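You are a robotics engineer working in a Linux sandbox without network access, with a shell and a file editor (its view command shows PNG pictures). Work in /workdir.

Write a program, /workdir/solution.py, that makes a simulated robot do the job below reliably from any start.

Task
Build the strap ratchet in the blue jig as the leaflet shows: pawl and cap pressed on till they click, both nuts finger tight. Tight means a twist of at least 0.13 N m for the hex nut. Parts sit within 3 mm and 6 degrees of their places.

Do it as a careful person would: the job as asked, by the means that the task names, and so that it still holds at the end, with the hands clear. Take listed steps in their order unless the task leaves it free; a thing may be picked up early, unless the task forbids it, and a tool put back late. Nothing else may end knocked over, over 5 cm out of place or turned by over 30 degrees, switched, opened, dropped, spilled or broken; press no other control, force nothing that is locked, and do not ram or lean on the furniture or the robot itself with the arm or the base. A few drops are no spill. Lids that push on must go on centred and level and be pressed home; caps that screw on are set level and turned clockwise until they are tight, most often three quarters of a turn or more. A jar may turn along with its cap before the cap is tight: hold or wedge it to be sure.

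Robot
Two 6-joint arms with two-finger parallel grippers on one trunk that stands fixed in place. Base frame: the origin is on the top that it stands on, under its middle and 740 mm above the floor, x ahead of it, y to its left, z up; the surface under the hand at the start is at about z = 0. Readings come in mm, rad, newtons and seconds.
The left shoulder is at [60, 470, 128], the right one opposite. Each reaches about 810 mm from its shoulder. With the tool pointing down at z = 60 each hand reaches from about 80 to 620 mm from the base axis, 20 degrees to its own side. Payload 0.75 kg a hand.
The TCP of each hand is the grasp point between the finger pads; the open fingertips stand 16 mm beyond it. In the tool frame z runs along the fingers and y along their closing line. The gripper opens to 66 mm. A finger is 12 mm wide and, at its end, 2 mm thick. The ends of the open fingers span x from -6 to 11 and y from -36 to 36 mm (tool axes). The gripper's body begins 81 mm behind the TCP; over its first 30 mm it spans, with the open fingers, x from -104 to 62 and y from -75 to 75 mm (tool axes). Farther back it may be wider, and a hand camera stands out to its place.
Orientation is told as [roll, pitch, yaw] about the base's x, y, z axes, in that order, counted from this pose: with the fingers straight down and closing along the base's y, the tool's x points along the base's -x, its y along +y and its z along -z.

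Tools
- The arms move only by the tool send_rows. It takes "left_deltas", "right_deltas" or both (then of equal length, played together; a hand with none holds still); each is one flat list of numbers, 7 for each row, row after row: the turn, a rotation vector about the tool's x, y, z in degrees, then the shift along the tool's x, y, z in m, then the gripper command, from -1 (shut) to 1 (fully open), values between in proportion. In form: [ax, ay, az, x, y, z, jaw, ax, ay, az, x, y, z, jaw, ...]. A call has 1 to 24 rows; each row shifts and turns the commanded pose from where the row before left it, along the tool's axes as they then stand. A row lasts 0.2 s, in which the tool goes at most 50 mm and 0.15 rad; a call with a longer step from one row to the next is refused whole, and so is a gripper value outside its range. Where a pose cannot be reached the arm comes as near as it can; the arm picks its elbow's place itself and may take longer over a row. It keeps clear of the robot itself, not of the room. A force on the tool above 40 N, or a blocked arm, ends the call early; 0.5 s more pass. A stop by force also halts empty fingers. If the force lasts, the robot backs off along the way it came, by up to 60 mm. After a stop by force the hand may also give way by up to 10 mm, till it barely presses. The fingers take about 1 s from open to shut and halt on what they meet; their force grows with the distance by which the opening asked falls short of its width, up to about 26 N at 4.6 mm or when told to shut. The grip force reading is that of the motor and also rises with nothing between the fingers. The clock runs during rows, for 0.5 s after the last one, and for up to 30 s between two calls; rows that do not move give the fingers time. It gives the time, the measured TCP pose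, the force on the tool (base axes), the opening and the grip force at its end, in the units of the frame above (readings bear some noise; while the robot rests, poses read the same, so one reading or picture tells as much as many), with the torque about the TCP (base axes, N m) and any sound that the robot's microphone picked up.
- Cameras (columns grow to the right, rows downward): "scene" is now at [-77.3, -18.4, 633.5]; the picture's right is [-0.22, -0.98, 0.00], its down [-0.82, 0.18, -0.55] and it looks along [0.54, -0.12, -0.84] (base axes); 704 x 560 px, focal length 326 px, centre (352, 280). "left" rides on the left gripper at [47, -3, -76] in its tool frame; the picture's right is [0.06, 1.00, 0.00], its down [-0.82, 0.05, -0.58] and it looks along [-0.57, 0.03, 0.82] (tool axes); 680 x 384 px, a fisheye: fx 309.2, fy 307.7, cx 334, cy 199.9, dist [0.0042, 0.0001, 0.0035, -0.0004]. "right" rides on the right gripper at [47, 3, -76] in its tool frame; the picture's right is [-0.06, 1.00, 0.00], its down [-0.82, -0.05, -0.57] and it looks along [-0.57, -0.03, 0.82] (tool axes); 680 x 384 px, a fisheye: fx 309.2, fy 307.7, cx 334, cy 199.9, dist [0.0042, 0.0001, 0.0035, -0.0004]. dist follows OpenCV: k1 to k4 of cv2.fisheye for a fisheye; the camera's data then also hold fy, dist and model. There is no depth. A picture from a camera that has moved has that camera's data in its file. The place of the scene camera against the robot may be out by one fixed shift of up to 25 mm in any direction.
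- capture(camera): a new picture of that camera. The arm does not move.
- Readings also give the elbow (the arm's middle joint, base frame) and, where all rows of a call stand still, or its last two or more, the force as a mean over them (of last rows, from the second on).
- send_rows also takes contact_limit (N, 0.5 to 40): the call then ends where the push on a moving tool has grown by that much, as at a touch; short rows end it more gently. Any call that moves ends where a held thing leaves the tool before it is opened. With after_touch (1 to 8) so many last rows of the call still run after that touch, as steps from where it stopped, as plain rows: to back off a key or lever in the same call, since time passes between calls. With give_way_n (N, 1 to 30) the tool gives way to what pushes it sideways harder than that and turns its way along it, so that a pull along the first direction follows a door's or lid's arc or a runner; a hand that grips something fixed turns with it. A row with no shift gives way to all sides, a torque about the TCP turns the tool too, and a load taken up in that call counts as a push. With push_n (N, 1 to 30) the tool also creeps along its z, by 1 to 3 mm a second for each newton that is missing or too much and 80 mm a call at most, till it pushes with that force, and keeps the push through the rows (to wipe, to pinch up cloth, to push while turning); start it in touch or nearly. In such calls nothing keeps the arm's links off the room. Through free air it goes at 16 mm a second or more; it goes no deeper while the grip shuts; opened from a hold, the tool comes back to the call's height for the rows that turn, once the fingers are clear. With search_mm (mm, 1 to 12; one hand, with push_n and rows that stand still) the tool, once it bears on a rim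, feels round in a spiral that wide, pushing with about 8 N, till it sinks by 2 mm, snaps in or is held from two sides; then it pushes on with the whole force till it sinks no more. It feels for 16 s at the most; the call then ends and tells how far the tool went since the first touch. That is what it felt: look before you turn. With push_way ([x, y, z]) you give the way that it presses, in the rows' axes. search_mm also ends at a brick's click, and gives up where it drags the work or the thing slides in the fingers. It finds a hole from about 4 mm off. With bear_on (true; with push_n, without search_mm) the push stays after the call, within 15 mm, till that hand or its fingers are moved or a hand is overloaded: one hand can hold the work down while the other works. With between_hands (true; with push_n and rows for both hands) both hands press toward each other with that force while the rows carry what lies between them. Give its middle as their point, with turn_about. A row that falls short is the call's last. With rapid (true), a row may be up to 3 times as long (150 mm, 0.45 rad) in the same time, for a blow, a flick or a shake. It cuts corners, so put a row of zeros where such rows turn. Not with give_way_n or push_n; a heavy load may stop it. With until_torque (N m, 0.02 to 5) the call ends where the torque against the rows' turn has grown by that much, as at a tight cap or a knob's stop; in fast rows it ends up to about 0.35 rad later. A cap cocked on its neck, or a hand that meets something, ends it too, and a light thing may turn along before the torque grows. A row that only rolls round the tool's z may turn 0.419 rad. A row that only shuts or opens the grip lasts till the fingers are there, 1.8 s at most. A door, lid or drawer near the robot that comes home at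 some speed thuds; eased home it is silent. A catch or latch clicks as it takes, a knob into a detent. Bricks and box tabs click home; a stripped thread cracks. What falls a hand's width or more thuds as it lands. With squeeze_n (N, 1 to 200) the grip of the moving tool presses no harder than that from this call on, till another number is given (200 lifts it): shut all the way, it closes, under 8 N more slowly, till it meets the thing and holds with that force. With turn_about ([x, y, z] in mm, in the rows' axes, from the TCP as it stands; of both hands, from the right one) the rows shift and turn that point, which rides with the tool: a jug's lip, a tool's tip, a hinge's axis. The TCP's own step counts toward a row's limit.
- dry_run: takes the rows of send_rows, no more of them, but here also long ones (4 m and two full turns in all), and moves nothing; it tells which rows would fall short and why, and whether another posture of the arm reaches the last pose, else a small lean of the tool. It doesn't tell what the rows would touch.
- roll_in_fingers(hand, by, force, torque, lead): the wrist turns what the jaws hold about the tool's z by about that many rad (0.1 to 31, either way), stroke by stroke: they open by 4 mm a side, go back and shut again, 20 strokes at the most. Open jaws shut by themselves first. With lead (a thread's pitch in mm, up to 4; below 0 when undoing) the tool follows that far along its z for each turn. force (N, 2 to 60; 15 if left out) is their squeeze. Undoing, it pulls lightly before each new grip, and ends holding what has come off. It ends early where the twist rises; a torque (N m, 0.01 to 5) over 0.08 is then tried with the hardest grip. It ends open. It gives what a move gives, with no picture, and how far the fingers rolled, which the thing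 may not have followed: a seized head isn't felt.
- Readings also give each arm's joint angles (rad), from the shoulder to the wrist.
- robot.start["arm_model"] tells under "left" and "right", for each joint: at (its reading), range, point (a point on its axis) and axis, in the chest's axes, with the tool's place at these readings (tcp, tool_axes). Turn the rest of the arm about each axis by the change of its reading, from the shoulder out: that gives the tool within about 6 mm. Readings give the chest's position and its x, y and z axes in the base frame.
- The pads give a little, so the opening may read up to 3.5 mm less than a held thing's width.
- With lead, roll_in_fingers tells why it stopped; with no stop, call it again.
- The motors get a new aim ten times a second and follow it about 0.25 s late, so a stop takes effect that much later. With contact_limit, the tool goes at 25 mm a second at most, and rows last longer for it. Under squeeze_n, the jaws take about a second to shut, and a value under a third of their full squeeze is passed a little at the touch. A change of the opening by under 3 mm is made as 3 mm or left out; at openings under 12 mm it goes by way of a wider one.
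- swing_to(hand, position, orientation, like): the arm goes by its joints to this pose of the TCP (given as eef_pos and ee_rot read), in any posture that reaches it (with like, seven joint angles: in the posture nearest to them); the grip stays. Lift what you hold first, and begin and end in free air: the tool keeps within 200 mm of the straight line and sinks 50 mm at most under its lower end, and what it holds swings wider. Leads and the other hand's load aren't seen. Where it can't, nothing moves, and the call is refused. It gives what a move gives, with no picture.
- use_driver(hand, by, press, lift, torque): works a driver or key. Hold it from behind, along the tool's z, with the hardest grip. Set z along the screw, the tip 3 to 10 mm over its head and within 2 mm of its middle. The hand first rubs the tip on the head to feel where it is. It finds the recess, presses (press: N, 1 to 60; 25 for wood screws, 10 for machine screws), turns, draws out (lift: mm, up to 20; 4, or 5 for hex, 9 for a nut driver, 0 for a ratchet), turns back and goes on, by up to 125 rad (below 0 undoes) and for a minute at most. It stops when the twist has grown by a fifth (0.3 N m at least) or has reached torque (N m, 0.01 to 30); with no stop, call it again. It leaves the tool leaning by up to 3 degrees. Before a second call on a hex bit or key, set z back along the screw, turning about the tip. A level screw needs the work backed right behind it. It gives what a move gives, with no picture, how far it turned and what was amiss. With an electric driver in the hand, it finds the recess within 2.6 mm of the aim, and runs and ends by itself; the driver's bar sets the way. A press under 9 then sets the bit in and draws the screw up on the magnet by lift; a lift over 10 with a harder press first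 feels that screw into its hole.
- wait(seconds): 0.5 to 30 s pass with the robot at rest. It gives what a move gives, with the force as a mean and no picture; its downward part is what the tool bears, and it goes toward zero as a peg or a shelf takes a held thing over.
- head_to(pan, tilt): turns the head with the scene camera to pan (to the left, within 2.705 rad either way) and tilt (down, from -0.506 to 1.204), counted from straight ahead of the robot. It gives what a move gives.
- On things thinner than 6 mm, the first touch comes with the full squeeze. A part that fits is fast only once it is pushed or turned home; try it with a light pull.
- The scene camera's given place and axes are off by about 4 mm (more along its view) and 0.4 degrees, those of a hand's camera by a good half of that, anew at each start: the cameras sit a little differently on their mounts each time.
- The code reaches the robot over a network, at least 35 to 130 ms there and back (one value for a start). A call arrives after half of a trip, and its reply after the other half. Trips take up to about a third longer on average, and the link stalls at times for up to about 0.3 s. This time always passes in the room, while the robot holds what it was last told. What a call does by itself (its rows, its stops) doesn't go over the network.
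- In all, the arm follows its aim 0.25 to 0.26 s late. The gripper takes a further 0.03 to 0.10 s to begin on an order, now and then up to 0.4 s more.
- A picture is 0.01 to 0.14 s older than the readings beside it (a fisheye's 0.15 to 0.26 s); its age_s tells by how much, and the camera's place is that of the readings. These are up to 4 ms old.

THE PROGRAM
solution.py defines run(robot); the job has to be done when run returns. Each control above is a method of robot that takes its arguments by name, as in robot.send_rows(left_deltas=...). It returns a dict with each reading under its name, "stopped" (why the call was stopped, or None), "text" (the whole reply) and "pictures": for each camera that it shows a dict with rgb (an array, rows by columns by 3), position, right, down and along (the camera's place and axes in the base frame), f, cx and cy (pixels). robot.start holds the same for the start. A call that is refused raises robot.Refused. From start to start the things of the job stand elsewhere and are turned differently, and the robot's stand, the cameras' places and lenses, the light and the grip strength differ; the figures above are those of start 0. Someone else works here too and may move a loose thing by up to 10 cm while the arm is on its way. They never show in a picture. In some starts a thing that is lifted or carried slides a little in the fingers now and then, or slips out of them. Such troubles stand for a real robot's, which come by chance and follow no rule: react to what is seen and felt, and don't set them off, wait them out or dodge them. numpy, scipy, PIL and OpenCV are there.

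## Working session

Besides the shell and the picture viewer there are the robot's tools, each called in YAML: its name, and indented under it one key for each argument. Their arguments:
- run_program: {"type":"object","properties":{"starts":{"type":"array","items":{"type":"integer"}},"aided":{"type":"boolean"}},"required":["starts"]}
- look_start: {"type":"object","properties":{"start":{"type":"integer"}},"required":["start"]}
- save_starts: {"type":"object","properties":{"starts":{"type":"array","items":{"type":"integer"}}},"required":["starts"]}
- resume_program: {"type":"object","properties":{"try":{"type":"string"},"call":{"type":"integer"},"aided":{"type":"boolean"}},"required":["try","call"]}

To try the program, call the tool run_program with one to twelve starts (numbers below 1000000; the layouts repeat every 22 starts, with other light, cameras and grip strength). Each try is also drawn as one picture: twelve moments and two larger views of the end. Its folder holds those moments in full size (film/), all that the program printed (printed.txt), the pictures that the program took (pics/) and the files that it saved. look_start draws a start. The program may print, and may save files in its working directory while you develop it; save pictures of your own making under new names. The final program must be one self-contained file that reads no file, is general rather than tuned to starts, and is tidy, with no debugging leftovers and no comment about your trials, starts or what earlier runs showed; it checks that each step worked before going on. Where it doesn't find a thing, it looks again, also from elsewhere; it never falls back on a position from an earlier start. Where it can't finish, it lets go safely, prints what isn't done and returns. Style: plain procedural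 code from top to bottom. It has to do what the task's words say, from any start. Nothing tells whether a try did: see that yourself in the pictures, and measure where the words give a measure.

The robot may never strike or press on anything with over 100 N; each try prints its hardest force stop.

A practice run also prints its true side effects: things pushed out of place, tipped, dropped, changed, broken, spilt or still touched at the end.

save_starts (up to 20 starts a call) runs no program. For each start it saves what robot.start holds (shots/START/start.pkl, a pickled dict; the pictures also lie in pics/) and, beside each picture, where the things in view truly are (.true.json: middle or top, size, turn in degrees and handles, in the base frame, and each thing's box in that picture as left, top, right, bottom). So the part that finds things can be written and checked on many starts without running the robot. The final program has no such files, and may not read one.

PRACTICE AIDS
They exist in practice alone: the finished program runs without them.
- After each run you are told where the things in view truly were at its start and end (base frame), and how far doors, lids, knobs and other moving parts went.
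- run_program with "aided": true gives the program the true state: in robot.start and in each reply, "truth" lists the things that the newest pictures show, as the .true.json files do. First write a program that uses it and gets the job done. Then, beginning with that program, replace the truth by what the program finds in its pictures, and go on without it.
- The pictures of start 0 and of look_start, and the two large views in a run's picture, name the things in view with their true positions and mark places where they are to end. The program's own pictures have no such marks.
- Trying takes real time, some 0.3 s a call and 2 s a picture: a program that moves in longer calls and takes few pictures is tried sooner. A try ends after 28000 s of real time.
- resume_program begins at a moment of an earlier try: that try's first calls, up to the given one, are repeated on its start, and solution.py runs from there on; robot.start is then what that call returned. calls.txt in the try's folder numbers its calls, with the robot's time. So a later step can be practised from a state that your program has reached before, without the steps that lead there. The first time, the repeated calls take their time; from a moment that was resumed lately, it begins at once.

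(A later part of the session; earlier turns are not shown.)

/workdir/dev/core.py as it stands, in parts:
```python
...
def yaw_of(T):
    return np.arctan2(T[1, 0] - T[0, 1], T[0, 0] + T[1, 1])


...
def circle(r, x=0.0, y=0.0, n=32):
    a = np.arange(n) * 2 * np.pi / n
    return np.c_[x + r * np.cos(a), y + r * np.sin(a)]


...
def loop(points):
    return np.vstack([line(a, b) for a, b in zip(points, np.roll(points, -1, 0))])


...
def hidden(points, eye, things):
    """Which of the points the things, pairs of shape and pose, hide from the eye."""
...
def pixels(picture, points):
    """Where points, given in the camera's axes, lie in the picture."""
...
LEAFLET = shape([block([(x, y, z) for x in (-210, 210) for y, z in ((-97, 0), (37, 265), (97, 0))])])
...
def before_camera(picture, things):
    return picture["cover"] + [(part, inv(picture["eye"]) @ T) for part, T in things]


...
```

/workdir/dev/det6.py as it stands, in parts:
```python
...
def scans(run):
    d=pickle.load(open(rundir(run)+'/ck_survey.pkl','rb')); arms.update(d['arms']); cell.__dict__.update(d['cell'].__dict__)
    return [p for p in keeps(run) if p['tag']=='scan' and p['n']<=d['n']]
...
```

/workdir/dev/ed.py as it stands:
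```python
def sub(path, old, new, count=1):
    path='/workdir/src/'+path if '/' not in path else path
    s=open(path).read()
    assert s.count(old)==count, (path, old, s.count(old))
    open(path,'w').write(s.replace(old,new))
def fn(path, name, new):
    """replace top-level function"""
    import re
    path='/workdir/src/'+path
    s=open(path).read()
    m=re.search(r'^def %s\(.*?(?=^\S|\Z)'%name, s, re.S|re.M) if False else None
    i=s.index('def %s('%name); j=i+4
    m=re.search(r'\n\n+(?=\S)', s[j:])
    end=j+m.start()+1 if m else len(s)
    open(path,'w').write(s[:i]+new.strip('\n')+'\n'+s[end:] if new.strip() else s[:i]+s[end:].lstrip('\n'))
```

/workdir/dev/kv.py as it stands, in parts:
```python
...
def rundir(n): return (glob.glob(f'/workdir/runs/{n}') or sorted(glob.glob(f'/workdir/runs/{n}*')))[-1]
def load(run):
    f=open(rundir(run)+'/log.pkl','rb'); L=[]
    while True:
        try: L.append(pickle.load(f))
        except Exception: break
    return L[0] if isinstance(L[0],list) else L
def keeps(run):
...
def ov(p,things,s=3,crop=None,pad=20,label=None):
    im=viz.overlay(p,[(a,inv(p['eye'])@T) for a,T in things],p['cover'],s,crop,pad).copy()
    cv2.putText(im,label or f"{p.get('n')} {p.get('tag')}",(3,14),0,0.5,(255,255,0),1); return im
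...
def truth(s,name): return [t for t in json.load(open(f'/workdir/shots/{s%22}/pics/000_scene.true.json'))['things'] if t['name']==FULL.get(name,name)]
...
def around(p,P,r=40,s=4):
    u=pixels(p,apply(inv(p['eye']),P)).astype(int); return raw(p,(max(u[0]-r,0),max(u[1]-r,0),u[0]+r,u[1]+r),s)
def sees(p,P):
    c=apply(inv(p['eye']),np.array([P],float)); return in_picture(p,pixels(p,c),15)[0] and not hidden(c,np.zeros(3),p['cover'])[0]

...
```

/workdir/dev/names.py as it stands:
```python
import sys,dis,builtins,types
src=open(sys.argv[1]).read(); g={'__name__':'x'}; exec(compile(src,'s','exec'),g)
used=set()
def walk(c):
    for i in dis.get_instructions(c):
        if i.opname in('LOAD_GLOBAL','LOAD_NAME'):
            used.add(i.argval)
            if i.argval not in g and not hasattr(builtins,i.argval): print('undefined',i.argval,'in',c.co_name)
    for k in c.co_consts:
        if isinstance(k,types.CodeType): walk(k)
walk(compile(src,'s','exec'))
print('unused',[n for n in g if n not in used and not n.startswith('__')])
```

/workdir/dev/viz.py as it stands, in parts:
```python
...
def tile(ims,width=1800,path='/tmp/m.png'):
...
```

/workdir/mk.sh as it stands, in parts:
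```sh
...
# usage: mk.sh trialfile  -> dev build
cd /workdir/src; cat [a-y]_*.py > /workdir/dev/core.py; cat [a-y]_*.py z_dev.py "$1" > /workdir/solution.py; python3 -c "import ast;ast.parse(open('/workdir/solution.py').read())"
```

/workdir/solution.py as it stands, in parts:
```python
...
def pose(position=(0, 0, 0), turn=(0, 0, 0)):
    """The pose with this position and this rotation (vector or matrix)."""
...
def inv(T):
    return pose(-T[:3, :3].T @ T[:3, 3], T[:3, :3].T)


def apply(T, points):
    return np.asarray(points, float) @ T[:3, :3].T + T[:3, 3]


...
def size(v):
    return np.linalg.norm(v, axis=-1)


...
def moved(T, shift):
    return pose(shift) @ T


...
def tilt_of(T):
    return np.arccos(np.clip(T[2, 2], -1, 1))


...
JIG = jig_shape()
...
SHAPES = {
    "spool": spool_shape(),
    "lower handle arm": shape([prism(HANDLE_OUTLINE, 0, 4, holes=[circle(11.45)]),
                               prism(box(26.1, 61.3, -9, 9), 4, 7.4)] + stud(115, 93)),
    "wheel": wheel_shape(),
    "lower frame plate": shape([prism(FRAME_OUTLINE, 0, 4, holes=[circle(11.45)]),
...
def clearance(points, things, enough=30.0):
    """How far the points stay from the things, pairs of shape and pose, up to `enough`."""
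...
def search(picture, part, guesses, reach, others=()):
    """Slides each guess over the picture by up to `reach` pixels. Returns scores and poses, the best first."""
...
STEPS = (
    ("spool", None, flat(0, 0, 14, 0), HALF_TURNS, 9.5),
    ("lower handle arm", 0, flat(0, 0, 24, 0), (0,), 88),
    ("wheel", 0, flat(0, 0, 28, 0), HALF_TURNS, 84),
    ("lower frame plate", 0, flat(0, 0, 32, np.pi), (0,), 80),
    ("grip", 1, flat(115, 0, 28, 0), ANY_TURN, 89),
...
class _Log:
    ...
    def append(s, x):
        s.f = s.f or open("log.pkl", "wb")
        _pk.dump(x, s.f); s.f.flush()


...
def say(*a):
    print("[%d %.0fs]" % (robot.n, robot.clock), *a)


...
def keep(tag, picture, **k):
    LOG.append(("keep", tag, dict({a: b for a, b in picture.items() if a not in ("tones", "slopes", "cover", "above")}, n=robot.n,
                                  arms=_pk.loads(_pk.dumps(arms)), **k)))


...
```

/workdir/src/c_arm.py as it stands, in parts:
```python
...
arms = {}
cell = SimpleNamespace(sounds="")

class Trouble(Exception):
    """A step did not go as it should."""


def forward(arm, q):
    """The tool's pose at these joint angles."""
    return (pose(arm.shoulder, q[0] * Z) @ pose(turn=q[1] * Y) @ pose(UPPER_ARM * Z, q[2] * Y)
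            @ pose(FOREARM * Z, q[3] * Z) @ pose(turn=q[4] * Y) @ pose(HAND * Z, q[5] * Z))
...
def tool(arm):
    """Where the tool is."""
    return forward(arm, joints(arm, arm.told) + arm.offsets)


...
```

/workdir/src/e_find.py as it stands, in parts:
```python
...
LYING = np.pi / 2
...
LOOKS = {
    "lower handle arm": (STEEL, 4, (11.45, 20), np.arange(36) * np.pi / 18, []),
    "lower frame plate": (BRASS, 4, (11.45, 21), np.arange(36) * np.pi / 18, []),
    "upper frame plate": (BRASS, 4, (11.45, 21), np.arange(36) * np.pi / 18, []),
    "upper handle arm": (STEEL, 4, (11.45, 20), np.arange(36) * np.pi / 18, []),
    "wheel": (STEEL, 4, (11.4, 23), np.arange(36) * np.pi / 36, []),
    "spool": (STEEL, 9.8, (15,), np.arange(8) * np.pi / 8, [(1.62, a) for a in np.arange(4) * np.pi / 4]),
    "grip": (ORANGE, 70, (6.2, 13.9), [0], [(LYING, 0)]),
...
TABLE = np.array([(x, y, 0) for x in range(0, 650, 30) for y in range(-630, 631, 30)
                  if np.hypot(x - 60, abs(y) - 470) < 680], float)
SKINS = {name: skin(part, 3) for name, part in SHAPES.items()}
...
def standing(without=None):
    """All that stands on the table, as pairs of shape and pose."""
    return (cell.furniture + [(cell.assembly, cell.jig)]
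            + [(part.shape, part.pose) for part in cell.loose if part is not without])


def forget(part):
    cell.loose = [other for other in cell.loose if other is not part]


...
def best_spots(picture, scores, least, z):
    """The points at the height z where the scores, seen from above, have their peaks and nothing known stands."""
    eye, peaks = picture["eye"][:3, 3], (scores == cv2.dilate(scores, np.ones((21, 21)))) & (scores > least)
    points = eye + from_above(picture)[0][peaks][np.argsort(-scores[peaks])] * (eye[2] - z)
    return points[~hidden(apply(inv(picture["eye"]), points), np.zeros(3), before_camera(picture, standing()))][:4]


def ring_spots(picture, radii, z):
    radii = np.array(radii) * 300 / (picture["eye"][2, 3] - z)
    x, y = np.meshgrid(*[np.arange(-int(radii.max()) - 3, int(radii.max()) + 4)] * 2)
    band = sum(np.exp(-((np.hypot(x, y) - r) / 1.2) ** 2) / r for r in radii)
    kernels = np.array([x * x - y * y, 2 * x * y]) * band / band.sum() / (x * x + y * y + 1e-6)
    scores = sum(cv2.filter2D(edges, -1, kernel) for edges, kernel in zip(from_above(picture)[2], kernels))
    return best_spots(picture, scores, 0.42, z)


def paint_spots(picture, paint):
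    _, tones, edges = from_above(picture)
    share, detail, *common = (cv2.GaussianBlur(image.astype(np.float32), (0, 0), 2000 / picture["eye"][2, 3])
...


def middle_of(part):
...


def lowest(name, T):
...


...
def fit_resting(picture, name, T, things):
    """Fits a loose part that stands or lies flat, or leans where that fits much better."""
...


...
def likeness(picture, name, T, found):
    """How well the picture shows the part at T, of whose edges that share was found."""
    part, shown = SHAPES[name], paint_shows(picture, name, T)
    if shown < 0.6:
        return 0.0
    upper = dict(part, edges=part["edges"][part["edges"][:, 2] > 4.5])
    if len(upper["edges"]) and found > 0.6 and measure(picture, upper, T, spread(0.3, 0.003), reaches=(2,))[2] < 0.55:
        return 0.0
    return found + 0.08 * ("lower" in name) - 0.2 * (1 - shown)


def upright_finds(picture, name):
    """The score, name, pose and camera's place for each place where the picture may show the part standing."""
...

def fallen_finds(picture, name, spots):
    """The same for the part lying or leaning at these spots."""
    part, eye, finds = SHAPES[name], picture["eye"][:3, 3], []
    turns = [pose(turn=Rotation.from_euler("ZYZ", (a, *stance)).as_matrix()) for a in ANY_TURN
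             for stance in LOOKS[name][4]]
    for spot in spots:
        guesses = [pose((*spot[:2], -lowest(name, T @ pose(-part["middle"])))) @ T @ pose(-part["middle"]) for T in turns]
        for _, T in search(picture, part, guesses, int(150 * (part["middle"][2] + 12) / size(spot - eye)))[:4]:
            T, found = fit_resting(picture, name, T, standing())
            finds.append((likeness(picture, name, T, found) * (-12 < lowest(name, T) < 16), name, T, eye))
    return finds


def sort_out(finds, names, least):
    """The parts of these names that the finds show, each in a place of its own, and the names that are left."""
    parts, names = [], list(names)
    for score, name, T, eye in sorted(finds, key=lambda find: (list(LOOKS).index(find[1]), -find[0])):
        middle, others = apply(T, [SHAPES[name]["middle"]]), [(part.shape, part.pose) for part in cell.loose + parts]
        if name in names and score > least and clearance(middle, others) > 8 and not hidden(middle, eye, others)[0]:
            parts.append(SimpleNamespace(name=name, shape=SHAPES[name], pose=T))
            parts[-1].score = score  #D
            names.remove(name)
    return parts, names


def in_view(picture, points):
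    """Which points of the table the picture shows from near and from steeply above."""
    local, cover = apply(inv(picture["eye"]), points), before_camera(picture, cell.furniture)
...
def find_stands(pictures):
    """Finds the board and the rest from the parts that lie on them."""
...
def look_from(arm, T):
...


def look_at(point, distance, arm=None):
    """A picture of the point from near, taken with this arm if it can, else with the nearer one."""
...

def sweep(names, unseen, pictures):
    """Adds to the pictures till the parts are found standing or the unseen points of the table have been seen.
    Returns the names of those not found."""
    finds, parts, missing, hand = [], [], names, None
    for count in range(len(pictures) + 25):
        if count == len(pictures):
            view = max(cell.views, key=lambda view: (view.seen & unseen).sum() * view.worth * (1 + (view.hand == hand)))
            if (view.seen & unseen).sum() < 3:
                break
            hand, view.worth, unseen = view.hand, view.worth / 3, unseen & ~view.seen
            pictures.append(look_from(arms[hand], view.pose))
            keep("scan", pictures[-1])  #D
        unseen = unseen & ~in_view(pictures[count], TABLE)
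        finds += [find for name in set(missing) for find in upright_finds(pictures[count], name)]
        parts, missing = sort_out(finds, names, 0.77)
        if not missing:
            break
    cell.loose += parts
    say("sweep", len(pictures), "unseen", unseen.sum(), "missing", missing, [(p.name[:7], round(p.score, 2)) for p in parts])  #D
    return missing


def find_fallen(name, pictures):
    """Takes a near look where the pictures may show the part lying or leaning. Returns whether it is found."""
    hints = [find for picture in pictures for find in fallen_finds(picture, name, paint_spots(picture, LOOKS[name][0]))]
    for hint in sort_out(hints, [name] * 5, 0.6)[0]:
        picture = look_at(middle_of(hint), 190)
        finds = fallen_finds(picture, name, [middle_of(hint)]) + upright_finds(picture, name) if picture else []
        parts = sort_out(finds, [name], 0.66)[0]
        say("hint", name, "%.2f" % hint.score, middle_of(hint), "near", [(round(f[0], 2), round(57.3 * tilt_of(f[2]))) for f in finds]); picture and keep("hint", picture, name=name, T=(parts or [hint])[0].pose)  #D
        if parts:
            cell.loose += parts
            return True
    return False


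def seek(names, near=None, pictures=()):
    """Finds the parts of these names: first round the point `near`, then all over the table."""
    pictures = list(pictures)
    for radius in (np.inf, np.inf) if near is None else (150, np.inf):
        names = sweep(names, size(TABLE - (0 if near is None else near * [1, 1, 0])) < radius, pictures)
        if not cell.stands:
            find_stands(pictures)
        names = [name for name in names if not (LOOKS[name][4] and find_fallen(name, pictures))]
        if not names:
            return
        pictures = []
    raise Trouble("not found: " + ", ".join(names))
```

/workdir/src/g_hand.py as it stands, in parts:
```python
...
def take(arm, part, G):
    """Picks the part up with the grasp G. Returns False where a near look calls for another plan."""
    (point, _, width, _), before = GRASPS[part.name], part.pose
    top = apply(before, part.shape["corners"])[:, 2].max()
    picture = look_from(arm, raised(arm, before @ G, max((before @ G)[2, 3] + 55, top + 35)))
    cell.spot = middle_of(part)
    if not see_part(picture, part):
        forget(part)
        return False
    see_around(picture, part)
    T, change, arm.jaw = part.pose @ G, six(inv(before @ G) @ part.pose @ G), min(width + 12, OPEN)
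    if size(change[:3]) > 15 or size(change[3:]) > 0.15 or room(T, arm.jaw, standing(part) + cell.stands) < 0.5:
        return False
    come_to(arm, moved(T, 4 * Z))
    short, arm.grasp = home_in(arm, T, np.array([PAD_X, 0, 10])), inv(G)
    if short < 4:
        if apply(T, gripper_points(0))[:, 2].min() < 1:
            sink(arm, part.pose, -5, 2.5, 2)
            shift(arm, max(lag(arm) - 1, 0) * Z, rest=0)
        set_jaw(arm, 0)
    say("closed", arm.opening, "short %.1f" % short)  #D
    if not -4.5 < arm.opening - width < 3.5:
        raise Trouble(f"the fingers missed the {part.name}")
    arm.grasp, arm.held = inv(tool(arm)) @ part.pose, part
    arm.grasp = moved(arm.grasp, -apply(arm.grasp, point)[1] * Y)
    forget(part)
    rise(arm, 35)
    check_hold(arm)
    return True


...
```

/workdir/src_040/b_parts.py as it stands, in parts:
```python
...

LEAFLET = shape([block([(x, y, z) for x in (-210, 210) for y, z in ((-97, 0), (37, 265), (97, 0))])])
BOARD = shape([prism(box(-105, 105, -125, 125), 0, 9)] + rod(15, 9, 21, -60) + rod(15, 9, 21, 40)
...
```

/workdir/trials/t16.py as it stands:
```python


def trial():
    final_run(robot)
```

View /tmp/m.png

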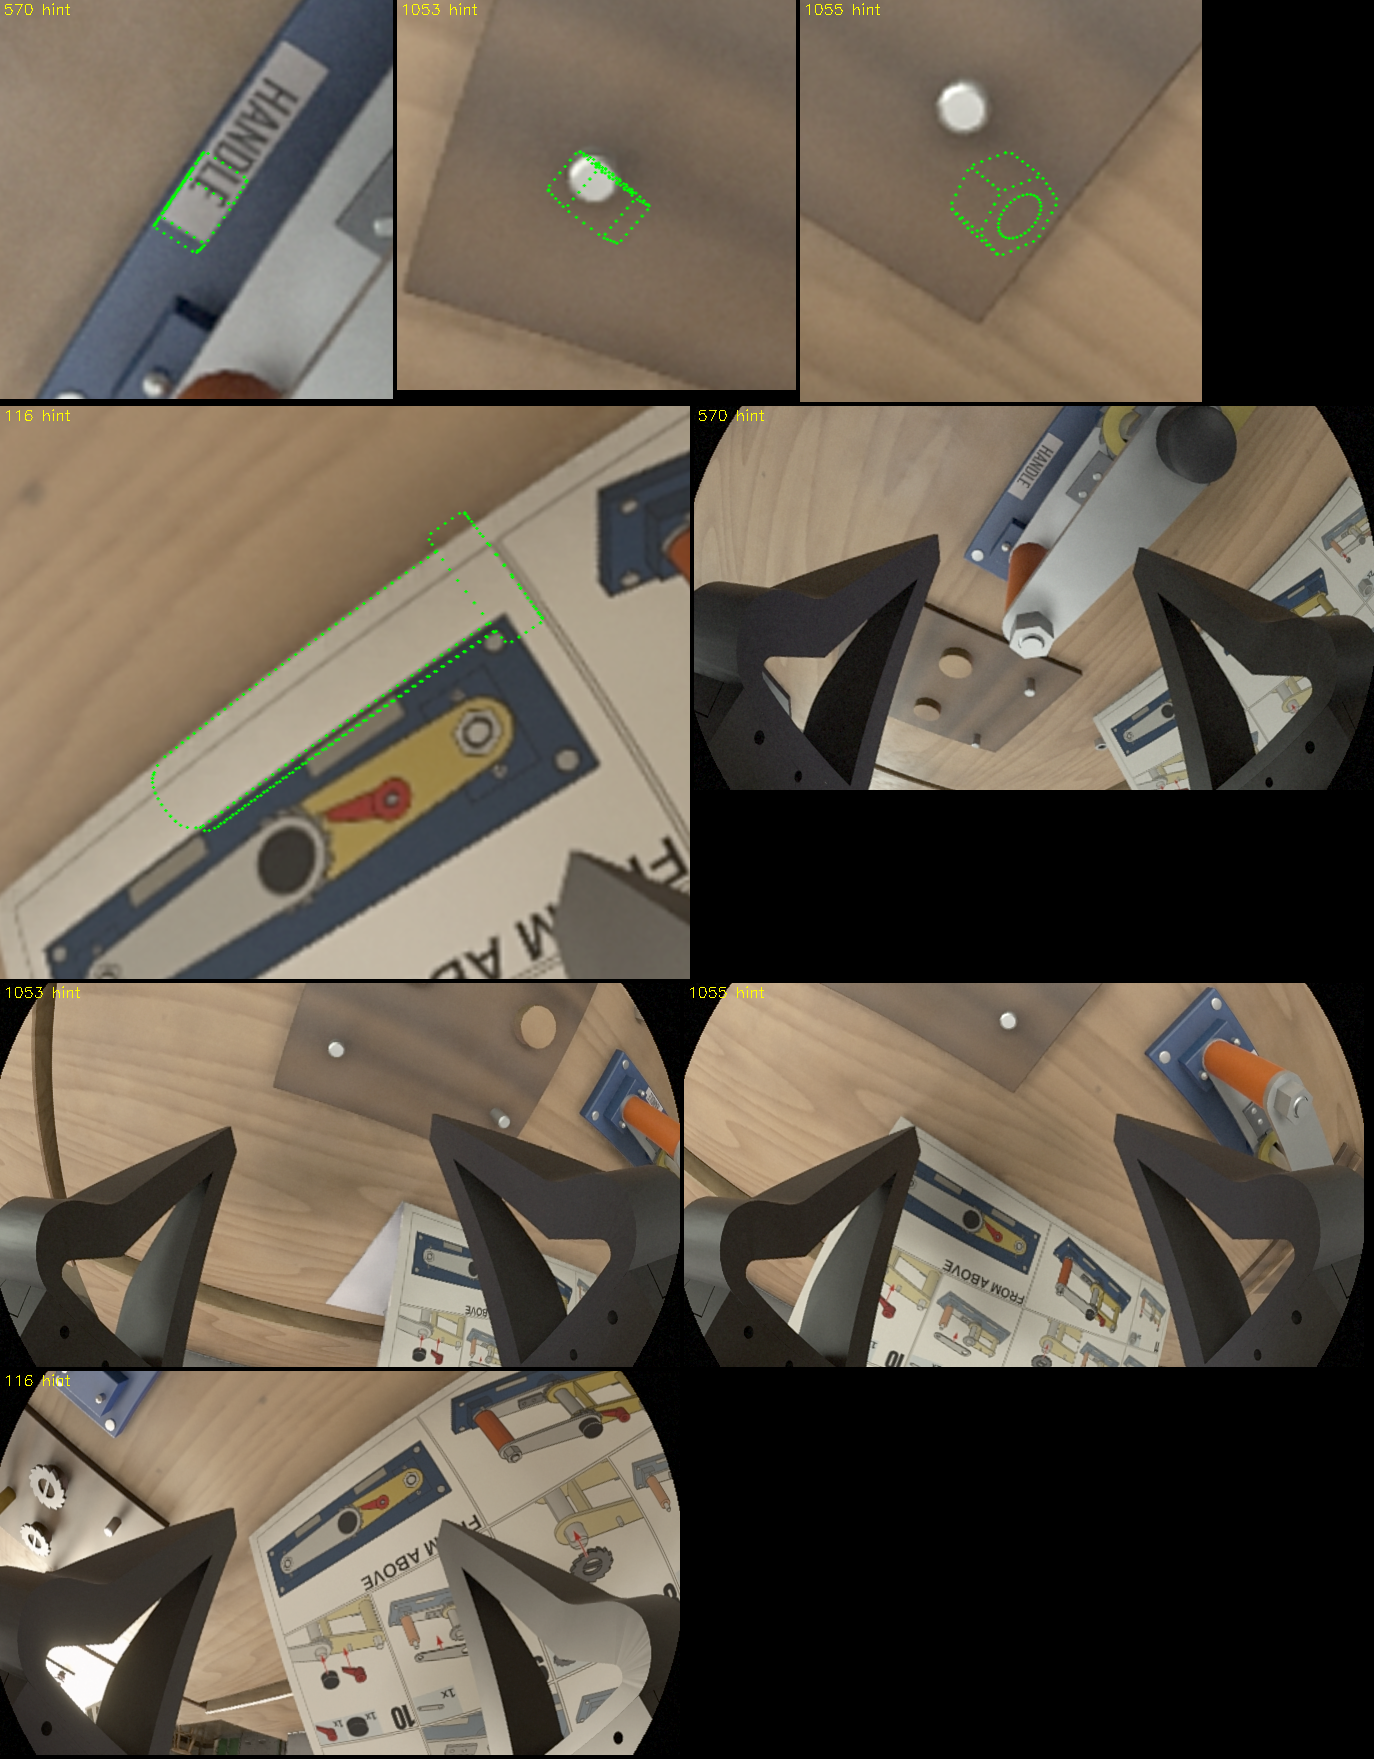

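```bash
cd /workdir && python3 - <<'EOF'
import sys; sys.path.insert(0,'/workdir/dev')
from ed import *
sub('e_find.py','return best_spots(picture, scores, 0.42, z)','return best_spots(picture, scores, 0.42 if len(radii) > 1 else 0.28, z)')
sub('e_find.py','''    if shown < 0.6:
        return 0.0
''','''    if shown < 0.6 or clearance(apply(T, SKINS[name]), [(JIG, cell.jig)], 0) < -4:
        return 0.0
''')
fn('e_find.py','fallen_finds','''
def judge(picture, name, T):
    """The same for one rough pose."""
    T, found = fit_resting(picture, name, T, standing())
    return likeness(picture, name, T, found) * (-12 < lowest(name, T) < 30), name, T, picture["eye"][:3, 3]


def fallen_finds(picture, name, spots):
    """The same for the part lying or leaning at these spots."""
    part, finds = SHAPES[name], []
    stances = [pose(turn=Rotation.from_euler("ZYZ", (a, *stance)).as_matrix()) @ pose(-part["middle"])
               for a in ANY_TURN for stance in LOOKS[name][4]]
    for spot in spots:
        guesses = [moved(T, (*spot[:2], -lowest(name, T))) for T in stances]
        reach = int(150 * (part["middle"][2] + 12) / size(spot - picture["eye"][:3, 3]))
        finds += [judge(picture, name, T) for _, T in search(picture, part, guesses, reach)[:4]]
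    return finds
''')
fn('e_find.py','sweep','''
def sweep(names, unseen, pictures):
    """Adds to the pictures till the parts are found standing or the unseen points of the table have been seen.
    Returns the names of those not found, and all the finds."""
    finds, tried, hand = [], set(), None
    for picture in pictures:
        unseen = unseen & ~in_view(picture, TABLE)
    while True:
        parts, missing = sort_out(finds, names, 0.77)
        jobs = [job for job in product(range(len(pictures)), sorted(missing)) if job not in tried]
        view = max(cell.views, key=lambda view: (view.seen & unseen).sum() * view.worth * (1 + (view.hand == hand)))
        if jobs:
            tried.add(jobs[0])
            finds += upright_finds(pictures[jobs[0][0]], jobs[0][1])
        elif missing and (view.seen & unseen).sum() > 2:
            pictures.append(look_from(arms[view.hand], view.pose))
            keep("scan", pictures[-1])  #D
            hand, view.worth, unseen = view.hand, view.worth / 3, unseen & ~view.seen & ~in_view(pictures[-1], TABLE)
        else:
            cell.loose += parts
            say("sweep", len(pictures), "unseen", unseen.sum(), "missing", missing, " ".join("%s %.2f" % (p.name[:7], p.score) for p in parts))  #D
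            return missing, finds
''')
fn('e_find.py','find_fallen','''
def look_closer(name, hints, pictures, least):
    """Takes a near look at the hints, and where the pictures may show the part lying or leaning. Returns whether it
    is found."""
    for picture in pictures if LOOKS[name][4] else ():
        hints = hints + fallen_finds(picture, name, paint_spots(picture, LOOKS[name][0]))
    for hint in sort_out(hints, [name] * 5, 0.6)[0]:
        picture = look_at(middle_of(hint), 190)
        if picture:
            finds = [judge(picture, name, hint.pose)] + upright_finds(picture, name)
            finds += fallen_finds(picture, name, [middle_of(hint)])
            parts = sort_out(finds, [name], least)[0]
            say("hint", name, "%.2f" % hint.score, middle_of(hint), "near", " ".join("%.2f/%.0f" % (f[0], 57.3 * tilt_of(f[2])) for f in finds)); keep("hint", picture, name=name, T=(parts or [hint])[0].pose)  #D
            if parts:
                cell.loose += parts
                return True
    return False
''')
fn('e_find.py','seek','''
def seek(names, near=None, pictures=()):
    """Finds the parts of these names: first round the point `near`, then all over the table."""
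    rounds = [(160, 0.78)] * (near is not None) + [(np.inf, 0.78), (np.inf, 0.68)]
    for radius, least in rounds:
        pictures = list(pictures)
        names, finds = sweep(names, size((TABLE - (0 if near is None else near))[:, :2]) < radius, pictures)
        if not cell.stands:
            find_stands(pictures)
        names, pictures = [name for name in names if not look_closer(name, finds, pictures, least)], ()
        if not names:
            return
    raise Failure("not found: " + ", ".join(names))
''')
sub('c_arm.py','''class Trouble(Exception):
    """A step did not go as it should."""
''','''class Trouble(Exception):
    """A step did not go as it should, and may be tried again."""


class Failure(Exception):
    """The job cannot go on."""
''')
sub('g_hand.py','''        raise Trouble(f"the fingers missed the {part.name}")
    arm.grasp, arm.held = inv(tool(arm)) @ part.pose, part
    arm.grasp = moved(arm.grasp, -apply(arm.grasp, point)[1] * Y)
    forget(part)
''','''        raise Trouble(f"the fingers missed the {part.name}")
    arm.grasp, arm.held = inv(tool(arm)) @ part.pose, part
    arm.grasp = moved(arm.grasp, -apply(arm.grasp, point)[1] * Y)
''')
sub('g_hand.py','''    say("closed", arm.opening''','''    forget(part)
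    say("closed", arm.opening''')
EOF
./mk.sh /workdir/trials/t16.py; python3 dev/names.py solution.py; ./lg.sh 037_start2 108 400 'sweep|hint|TROUBLE|=====|Stopp' 12; ls runs/037_start2; cat runs/037_start2/printed.txt | tail -3 | cut -c1-300
```

```text
unused ['_os', 'restore']
110 TROUBLE the spool slipped out of the fingers
122 sweep 2 unseen 7 missing ['spool'] []
124 hint spool 0.75 [543.41 -55.29 12.98] near [(0.61, 98), (0.58, 91), (0.73, 98), (0.58, 90)]
124 TROUBLE no hand can get at the spool
128 TROUBLE no hand can get at the spool
132 TROUBLE no hand can get at the spool
calls.txt
ck_held0.pkl
ck_survey.pkl
film
film.png
log.pkl
log.txt
pics
printed.txt
solution.py

[136 280s] end wall 213 cpu 55
```

```bash
cd /workdir/dev && cat > t_fall.py <<'EOF'
from det6 import *
run='037_start2'
d=pickle.load(open(rundir(run)+'/ck_held0.pkl','rb')); arms.update(d['arms']); cell.__dict__.update(d['cell'].__dict__)
P=[p for p in keeps(run) if p['n']>110 and p['tag'] in('scan','hint')]
ims=[]
for p in P:
    S=paint_spots(p,LOOKS['spool'][0]); print(p['n'],S.round())
    F=sorted(fallen_finds(p,'spool',S),key=lambda f:-f[0]); print([(round(float(f[0]),2),apply(f[2],SHAPES['spool']['middle']).round()) for f in F[:4]])
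    im=ov(p,[(SHAPES['spool'],f[2]) for f in F[:1]],1,(0,0,680,384))
    for u in pixels(p,apply(inv(p['eye']),S)) if len(S) else (): cv2.circle(im,tuple(u.astype(int)),6,(255,0,0),1)
    ims.append(im)
viz.tile(ims,1400)
EOF
python3 t_fall.py
```

```text
120 [[ 506. -275.   10.]
 [ 410. -166.   10.]
 [ 543. -199.   10.]
 [ 544.  -91.   10.]]
[(0.66, array([546., -55.,   8.])), (0.66, array([544., -57.,  13.])), (0.53, array([ 439., -177.,   15.])), (0.52, array([ 408., -146.,   16.]))]
122 [[ 503. -279.   10.]
 [ 403. -309.   10.]
 [ 535. -188.   10.]
 [ 540.  -97.   10.]]
[(0.58, array([ 568., -207.,    8.])), (0.58, array([ 403., -335.,    9.])), (0.56, array([ 568., -206.,    7.])), (0.55, array([ 407., -335.,    7.]))]
124 [[ 542.  -86.   10.]
 [ 624. -250.   10.]
 [ 591.  -98.   10.]
 [ 658. -103.   10.]]
[(0.57, array([572., -89.,  27.])), (0.52, array([602., -90.,  24.])), (0.48, array([570., -88.,  24.])), (0.23, array([542., -52.,  21.]))]
```

View /tmp/m.png

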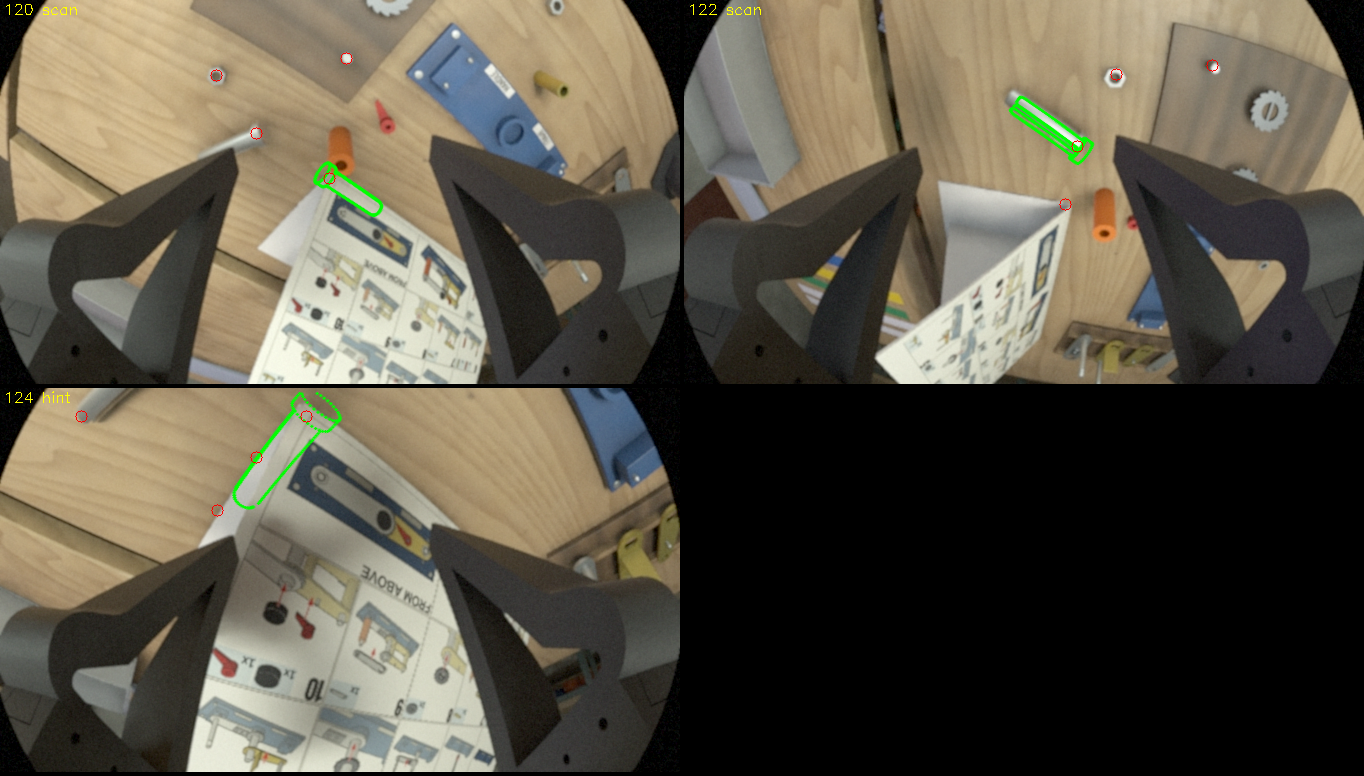

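```bash
cd /workdir/dev && cat > t_leaf.py <<'EOF'
from det6 import *
ims=[]
for run in ['040_start7','040_start0','040_start5','040_start6','040_start11','039_start1','039_start12','039_start17','037_start2']:
    s=int(re.search(r'start(\d+)',run).group(1)); P=scans(run); t=truth(s,'leaflet')[0]
    L=cell.furniture[-1][1]; print(run,(L[:2,3]-t['centre'][:2]).round(),round(57.3*yaw_of(L)-t['yaw']),t['size'],'spool err',[(middle_of(p)-truth(s,p.name)[0]['centre']).round() for p in cell.loose if p.name in('spool','cap')])
    PAGE=dict(solids=[],edges=np.vstack([loop(np.array([(-210, -97, 0), (210, -97, 0), (210, 37, 265), (-210, 37, 265)],float)),loop(np.array([(-210, 97, 0), (210, 97, 0), (210, 37, 265), (-210, 37, 265)],float))]))
    p=max(P,key=lambda p:sum(sees(p,x) for x in apply(L,[(x,-97,0) for x in range(-210,211,30)]))) 
    if len(ims)<6: ims.append(ov(p,[(PAGE,L)],1,(0,0,680,384)))
viz.tile(ims,1400)
EOF
python3 t_leaf.py
```

```text
040_start7 [8. 2.] -1 [420.0, 193.0, 265.0] spool err [array([-4.,  2.,  3.]), array([152., 423., -37.])]
040_start0 [ 8. -2.] 1 [420.0, 193.0, 265.0] spool err [array([-1., -2., -1.]), array([-2., -2., -4.])]
040_start5 [12.  2.] -1 [420.0, 193.0, 265.0] spool err [array([-0., -2., -3.]), array([ 1.,  3., -0.])]
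040_start6 [ 8. -4.] -2 [420.0, 193.0, 265.0] spool err [array([ 6., -2.,  1.]), array([-1., -3.,  4.])]
040_start11 [5. 4.] 0 [420.0, 193.0, 265.0] spool err [array([-10.,   1.,   0.]), array([-9.,  2., -0.])]Traceback (most recent call last):
  File "/workdir/dev/t_leaf.py", line 4, in <module>
    s=int(re.search(r'start(\d+)',run).group(1)); P=scans(run); t=truth(s,'leaflet')[0]
                                                                  ~~~~~~~~~~~~~~~~~~^^^
IndexError: list index out of range
```

View /tmp/m.png

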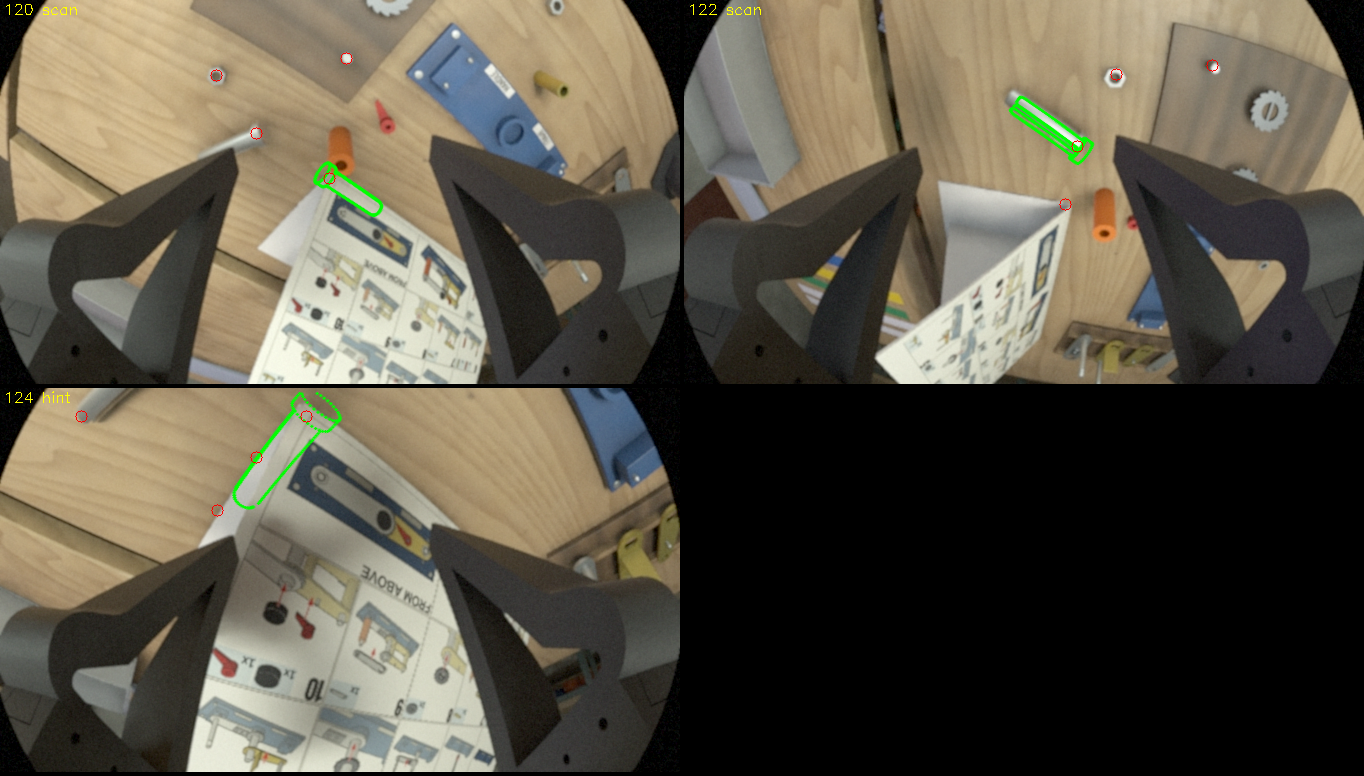

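```bash
cd /workdir && python3 - <<'EOF'
import sys; sys.path.insert(0,'/workdir/dev')
from ed import *
sub('b_parts.py','for x in (-210, 210) for y, z in ((-97, 0), (37, 265), (97, 0))','for x in (-215, 215) for y, z in ((-108, 0), (29, 268), (97, 0))')
fn('e_find.py','fallen_finds','''
def fallen_finds(picture, name, spots):
    """The same for the part lying or leaning at these spots, a long one also with either of its ends there."""
    part, finds = SHAPES[name], []
    ends = np.unique(np.array([-1, 0, 1]) * max(part["middle"][2] - 12, 0))
    stances = [pose(turn=Rotation.from_euler("ZYZ", (a, *stance)).as_matrix()) @ pose(end * Z - part["middle"])
               for a in np.arange(0, 2 * np.pi, 0.131 if len(ends) > 1 else 0.262) for stance in LOOKS[name][4]
               for end in ends]
    for spot in spots:
        guesses = [moved(T, (*spot[:2], -lowest(name, T))) for T in stances]
        reach = int(3500 / size(spot - picture["eye"][:3, 3]))
        finds += [judge(picture, name, T) for _, T in search(picture, part, guesses, reach)[:4]]
    return finds
''')
sub('e_find.py','[(1.62, a) for a in np.arange(4) * np.pi / 4]','[(LYING, 0), (LYING, np.pi / 2)]')
sub('e_find.py','''    return points[~hidden(apply(inv(picture["eye"]), points), np.zeros(3), before_camera(picture, standing()))][:4]
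''','''    points = points[~hidden(apply(inv(picture["eye"]), points), np.zeros(3), before_camera(picture, standing()))][:8]
    known = [(part.shape, part.pose) for part in cell.loose]
    return [point for point in points if clearance(point[None], known) > 0][:4]
''')
EOF
./mk.sh /workdir/trials/t16.py; cd dev; sed -i 's/S=paint_spots(p,LOOKS\[.spool.\]\[0\])/S=np.array(paint_spots(p,LOOKS["spool"][0]))/; s/^P=/cell.furniture=[(LEAFLET if len(a["corners"])==6 else a,T) for a,T in cell.furniture]\nP=/' t_fall.py; time python3 t_fall.py
```

```text
120 [[ 410. -166.   10.]
 [ 543. -199.   10.]
 [ 380. -144.   10.]
 [ 443. -141.   10.]]
[(0.28, array([ 429., -128.,   18.])), (0.22, array([ 425., -126.,   16.])), (0.2, array([ 425., -126.,   17.])), (0.16, array([ 418., -123.,   17.]))]
122 [[ 403. -309.   10.]
 [ 535. -188.   10.]
 [ 540.  -97.   10.]
 [ 449. -343.   10.]]
[(0.7, array([547., -52.,  20.])), (0.65, array([ 577., -215.,   13.])), (0.62, array([ 445., -297.,   19.])), (0.61, array([ 446., -296.,   20.]))]
124 [[ 542.  -86.   10.]
 [ 624. -250.   10.]
 [ 658. -103.   10.]]
[(0.76, array([546., -50.,  14.])), (0.73, array([547., -47.,  12.])), (0.41, array([581., -88.,  15.])), (0.26, array([555., -87.,  19.]))]
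real	0m15.482s
user	0m15.527s
sys	0m0.140s
```

View /tmp/m.png

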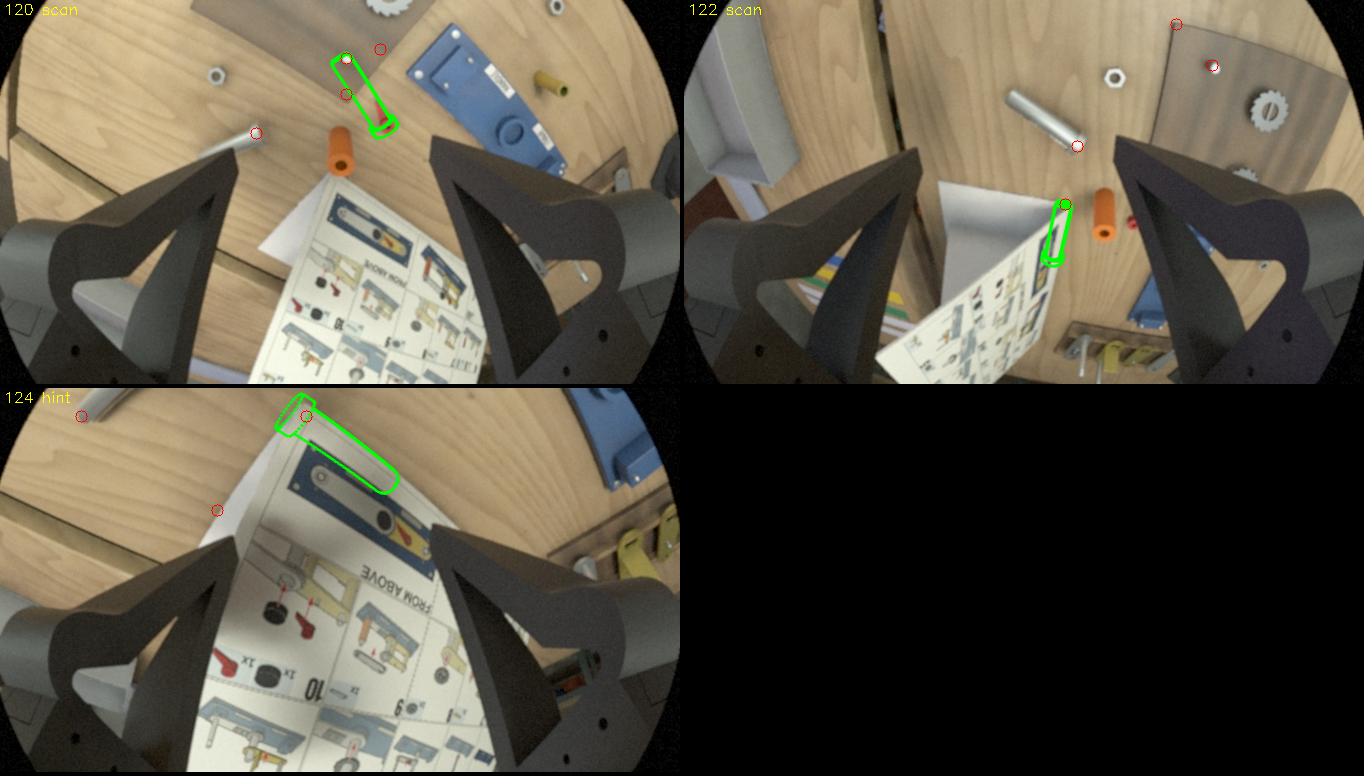

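```bash
cd /workdir/dev && cat >> t_fall.py <<'EOF'
L=[T for a,T in cell.furniture if a is LEAFLET][0]; t=truth(2,'leaflet'); print(L[:3,3],57.3*yaw_of(L),t, cell.jig[:3,3], cell.jig_guess[:3,3], truth(2,'assembly jig'))
p=P[1]; F=sorted(fallen_finds(p,'spool',[np.array([535,-188,10.])]),key=lambda f:-f[0])
PAGE=dict(solids=[],edges=np.vstack([loop(np.array([(-210, -97, 0), (210, -97, 0), (210, 37, 265), (-210, 37, 265)],float)),loop(np.array([(-210, 97, 0), (210, 97, 0), (210, 37, 265), (-210, 37, 265)],float))]))
viz.tile([ov(p,[(SHAPES['spool'],f[2])],5,None,10,'%.2f'%f[0]) for f in F[:2]]+[around(p,middle_of(SimpleNamespace(pose=F[0][2],shape=SHAPES['spool'])),50,5)]+[ov(q,[(PAGE,L)],1,(0,0,680,384)) for q in P[:2]],1500)
EOF
python3 t_fall.py | tail -1
```

```text
[646.28 111.65   0.  ] -90.00662952534756 [{'name': 'leaflet', 'centre': [645.0, 117.0, 133.0], 'size': [420.0, 193.0, 265.0], 'yaw': -93.0, 'tilt': 0, 'foot_top_z': [0.0, 265.0], 'box': [233, 64, 405, 201]}] [345.28  46.65   3.3 ] [359.  51.   0.] []
```

View /tmp/m.png

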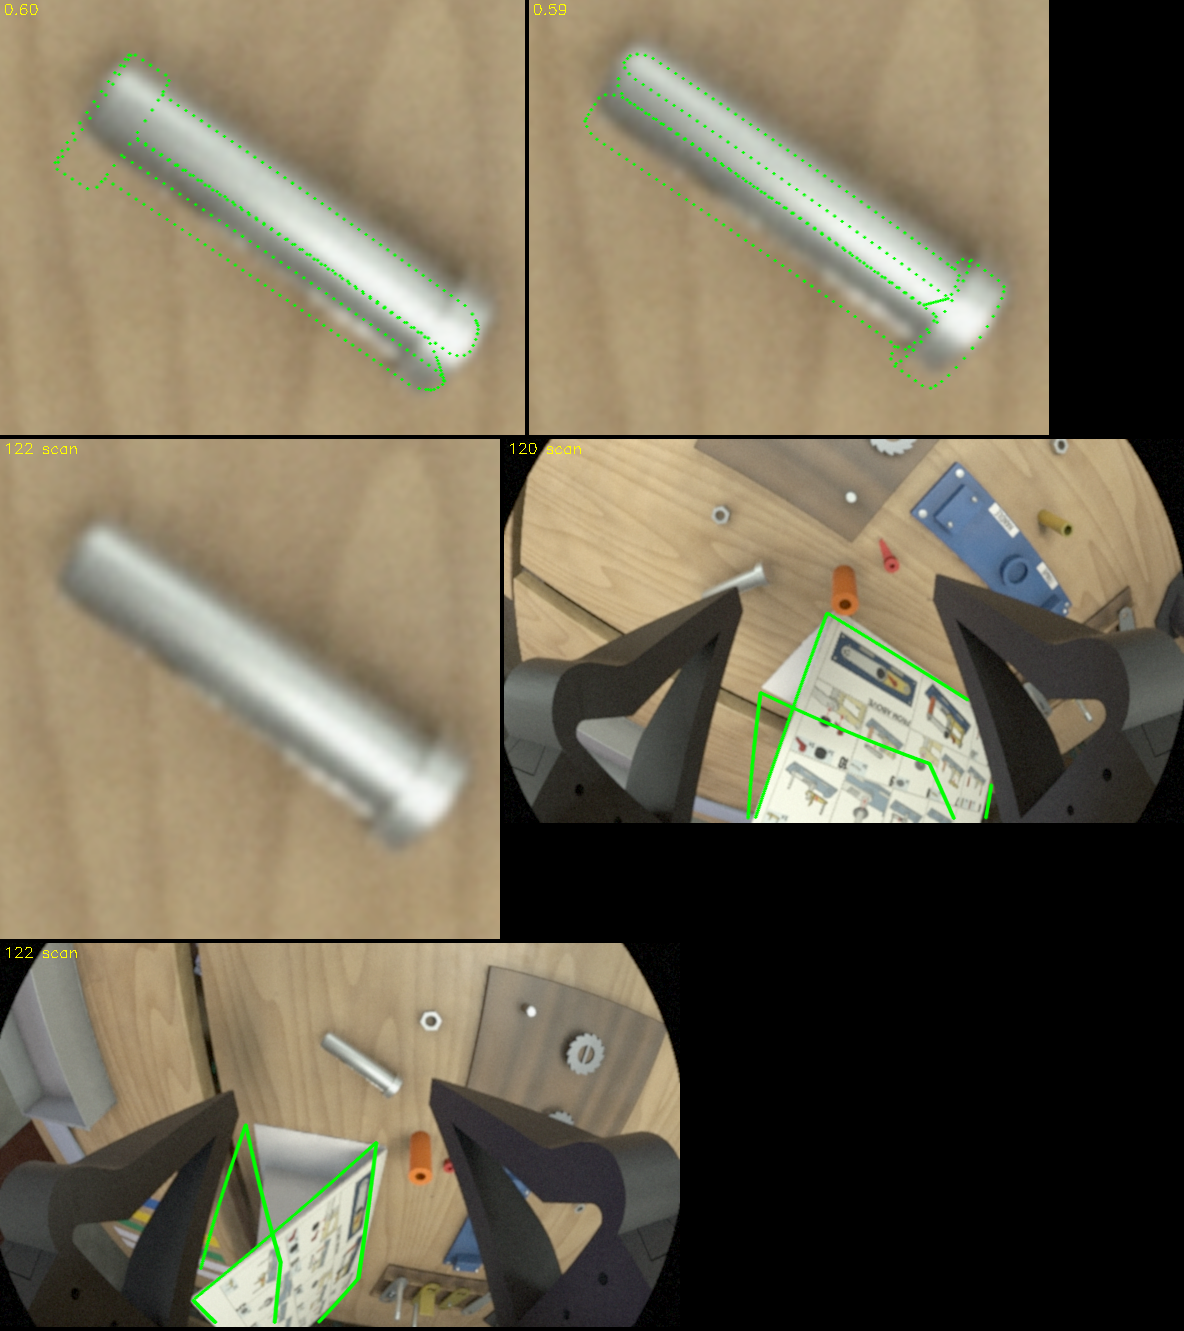

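```bash
cd /workdir && python3 - <<'EOF'
import sys; sys.path.insert(0,'/workdir/dev')
from ed import *
fn('e_find.py','sort_out','''
def sort_out(finds, names, least):
    """The parts of these names that the finds show, each in a place of its own, and the names that are left."""
    parts, names = [], list(names)
    for score, name, T, eye in sorted(finds, key=lambda find: (list(LOOKS).index(find[1]), -find[0])):
        if name in names and score > least:
            middle = apply(T, [SHAPES[name]["middle"]])
            others = cell.furniture + [(part.shape, part.pose) for part in cell.loose + parts]
            if clearance(middle, others) > 8 and not hidden(middle, eye, others)[0]:
                parts.append(SimpleNamespace(name=name, shape=SHAPES[name], pose=T))
                parts[-1].score = score  #D
                names.remove(name)
    return parts, names
''')
EOF
./mk.sh /workdir/trials/t16.py; python3 dev/names.py solution.py; cd dev; cat > t_sw.py <<'EOF'
from det6 import *
import time
core.say=print; core.keep=lambda *a,**k:None
for run in sys.argv[1:]:
    s=int(re.search(r'start(\d+)',run).group(1)); P=scans(run); cell.loose=[]; cell.stands=[]
    cell.furniture=[(LEAFLET if len(a["corners"])==6 else a,T) for a,T in cell.furniture]
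    t0=time.time(); names,finds=sweep([x[0] for x in STEPS],np.zeros(len(TABLE),bool),P)
    print(run,'%.0fs'%(time.time()-t0),[(p.name,round(min(size(middle_of(p)-t['centre']) for t in truth(s,p.name)))) for p in cell.loose if truth(s,p.name) and min(size(middle_of(p)-t['centre']) for t in truth(s,p.name))>12])
EOF
(python3 t_sw.py 040_start7 040_start0 & python3 t_sw.py 040_start11 037_start2; wait) | cut -c1-300
```

```text
unused ['_os', 'restore']
sweep 17 unseen 0 missing [] lower h 1.05 lower f 0.85 upper f 0.92 upper h 0.97 wheel 1.00 wheel 0.90 spool 0.86 grip 0.98 sleeve 0.93 pawl 0.99 cap 0.95 nut 0.96 nut 0.80
040_start7 7s []
sweep 18 unseen 0 missing ['grip'] lower h 1.01 lower f 0.80 upper f 0.90 upper h 0.99 wheel 0.96 wheel 0.92 spool 0.90 sleeve 0.80 pawl 0.96 cap 0.96 nut 0.94 nut 0.91
040_start0 8s []
sweep 24 unseen 0 missing [] lower h 0.80 lower f 0.80 upper f 0.96 upper h 0.97 wheel 1.00 wheel 0.92 spool 0.93 grip 0.98 sleeve 0.98 pawl 0.91 cap 0.90 nut 0.86 nut 0.80
040_start11 12s []
sweep 15 unseen 0 missing [] lower h 1.00 lower f 0.83 upper f 0.92 upper h 0.96 wheel 0.92 wheel 0.82 spool 0.89 grip 0.99 sleeve 0.99 pawl 0.91 cap 0.92 nut 0.93 nut 0.91
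037_start2 9s [('cap', 13), ('nut', 13)]
```

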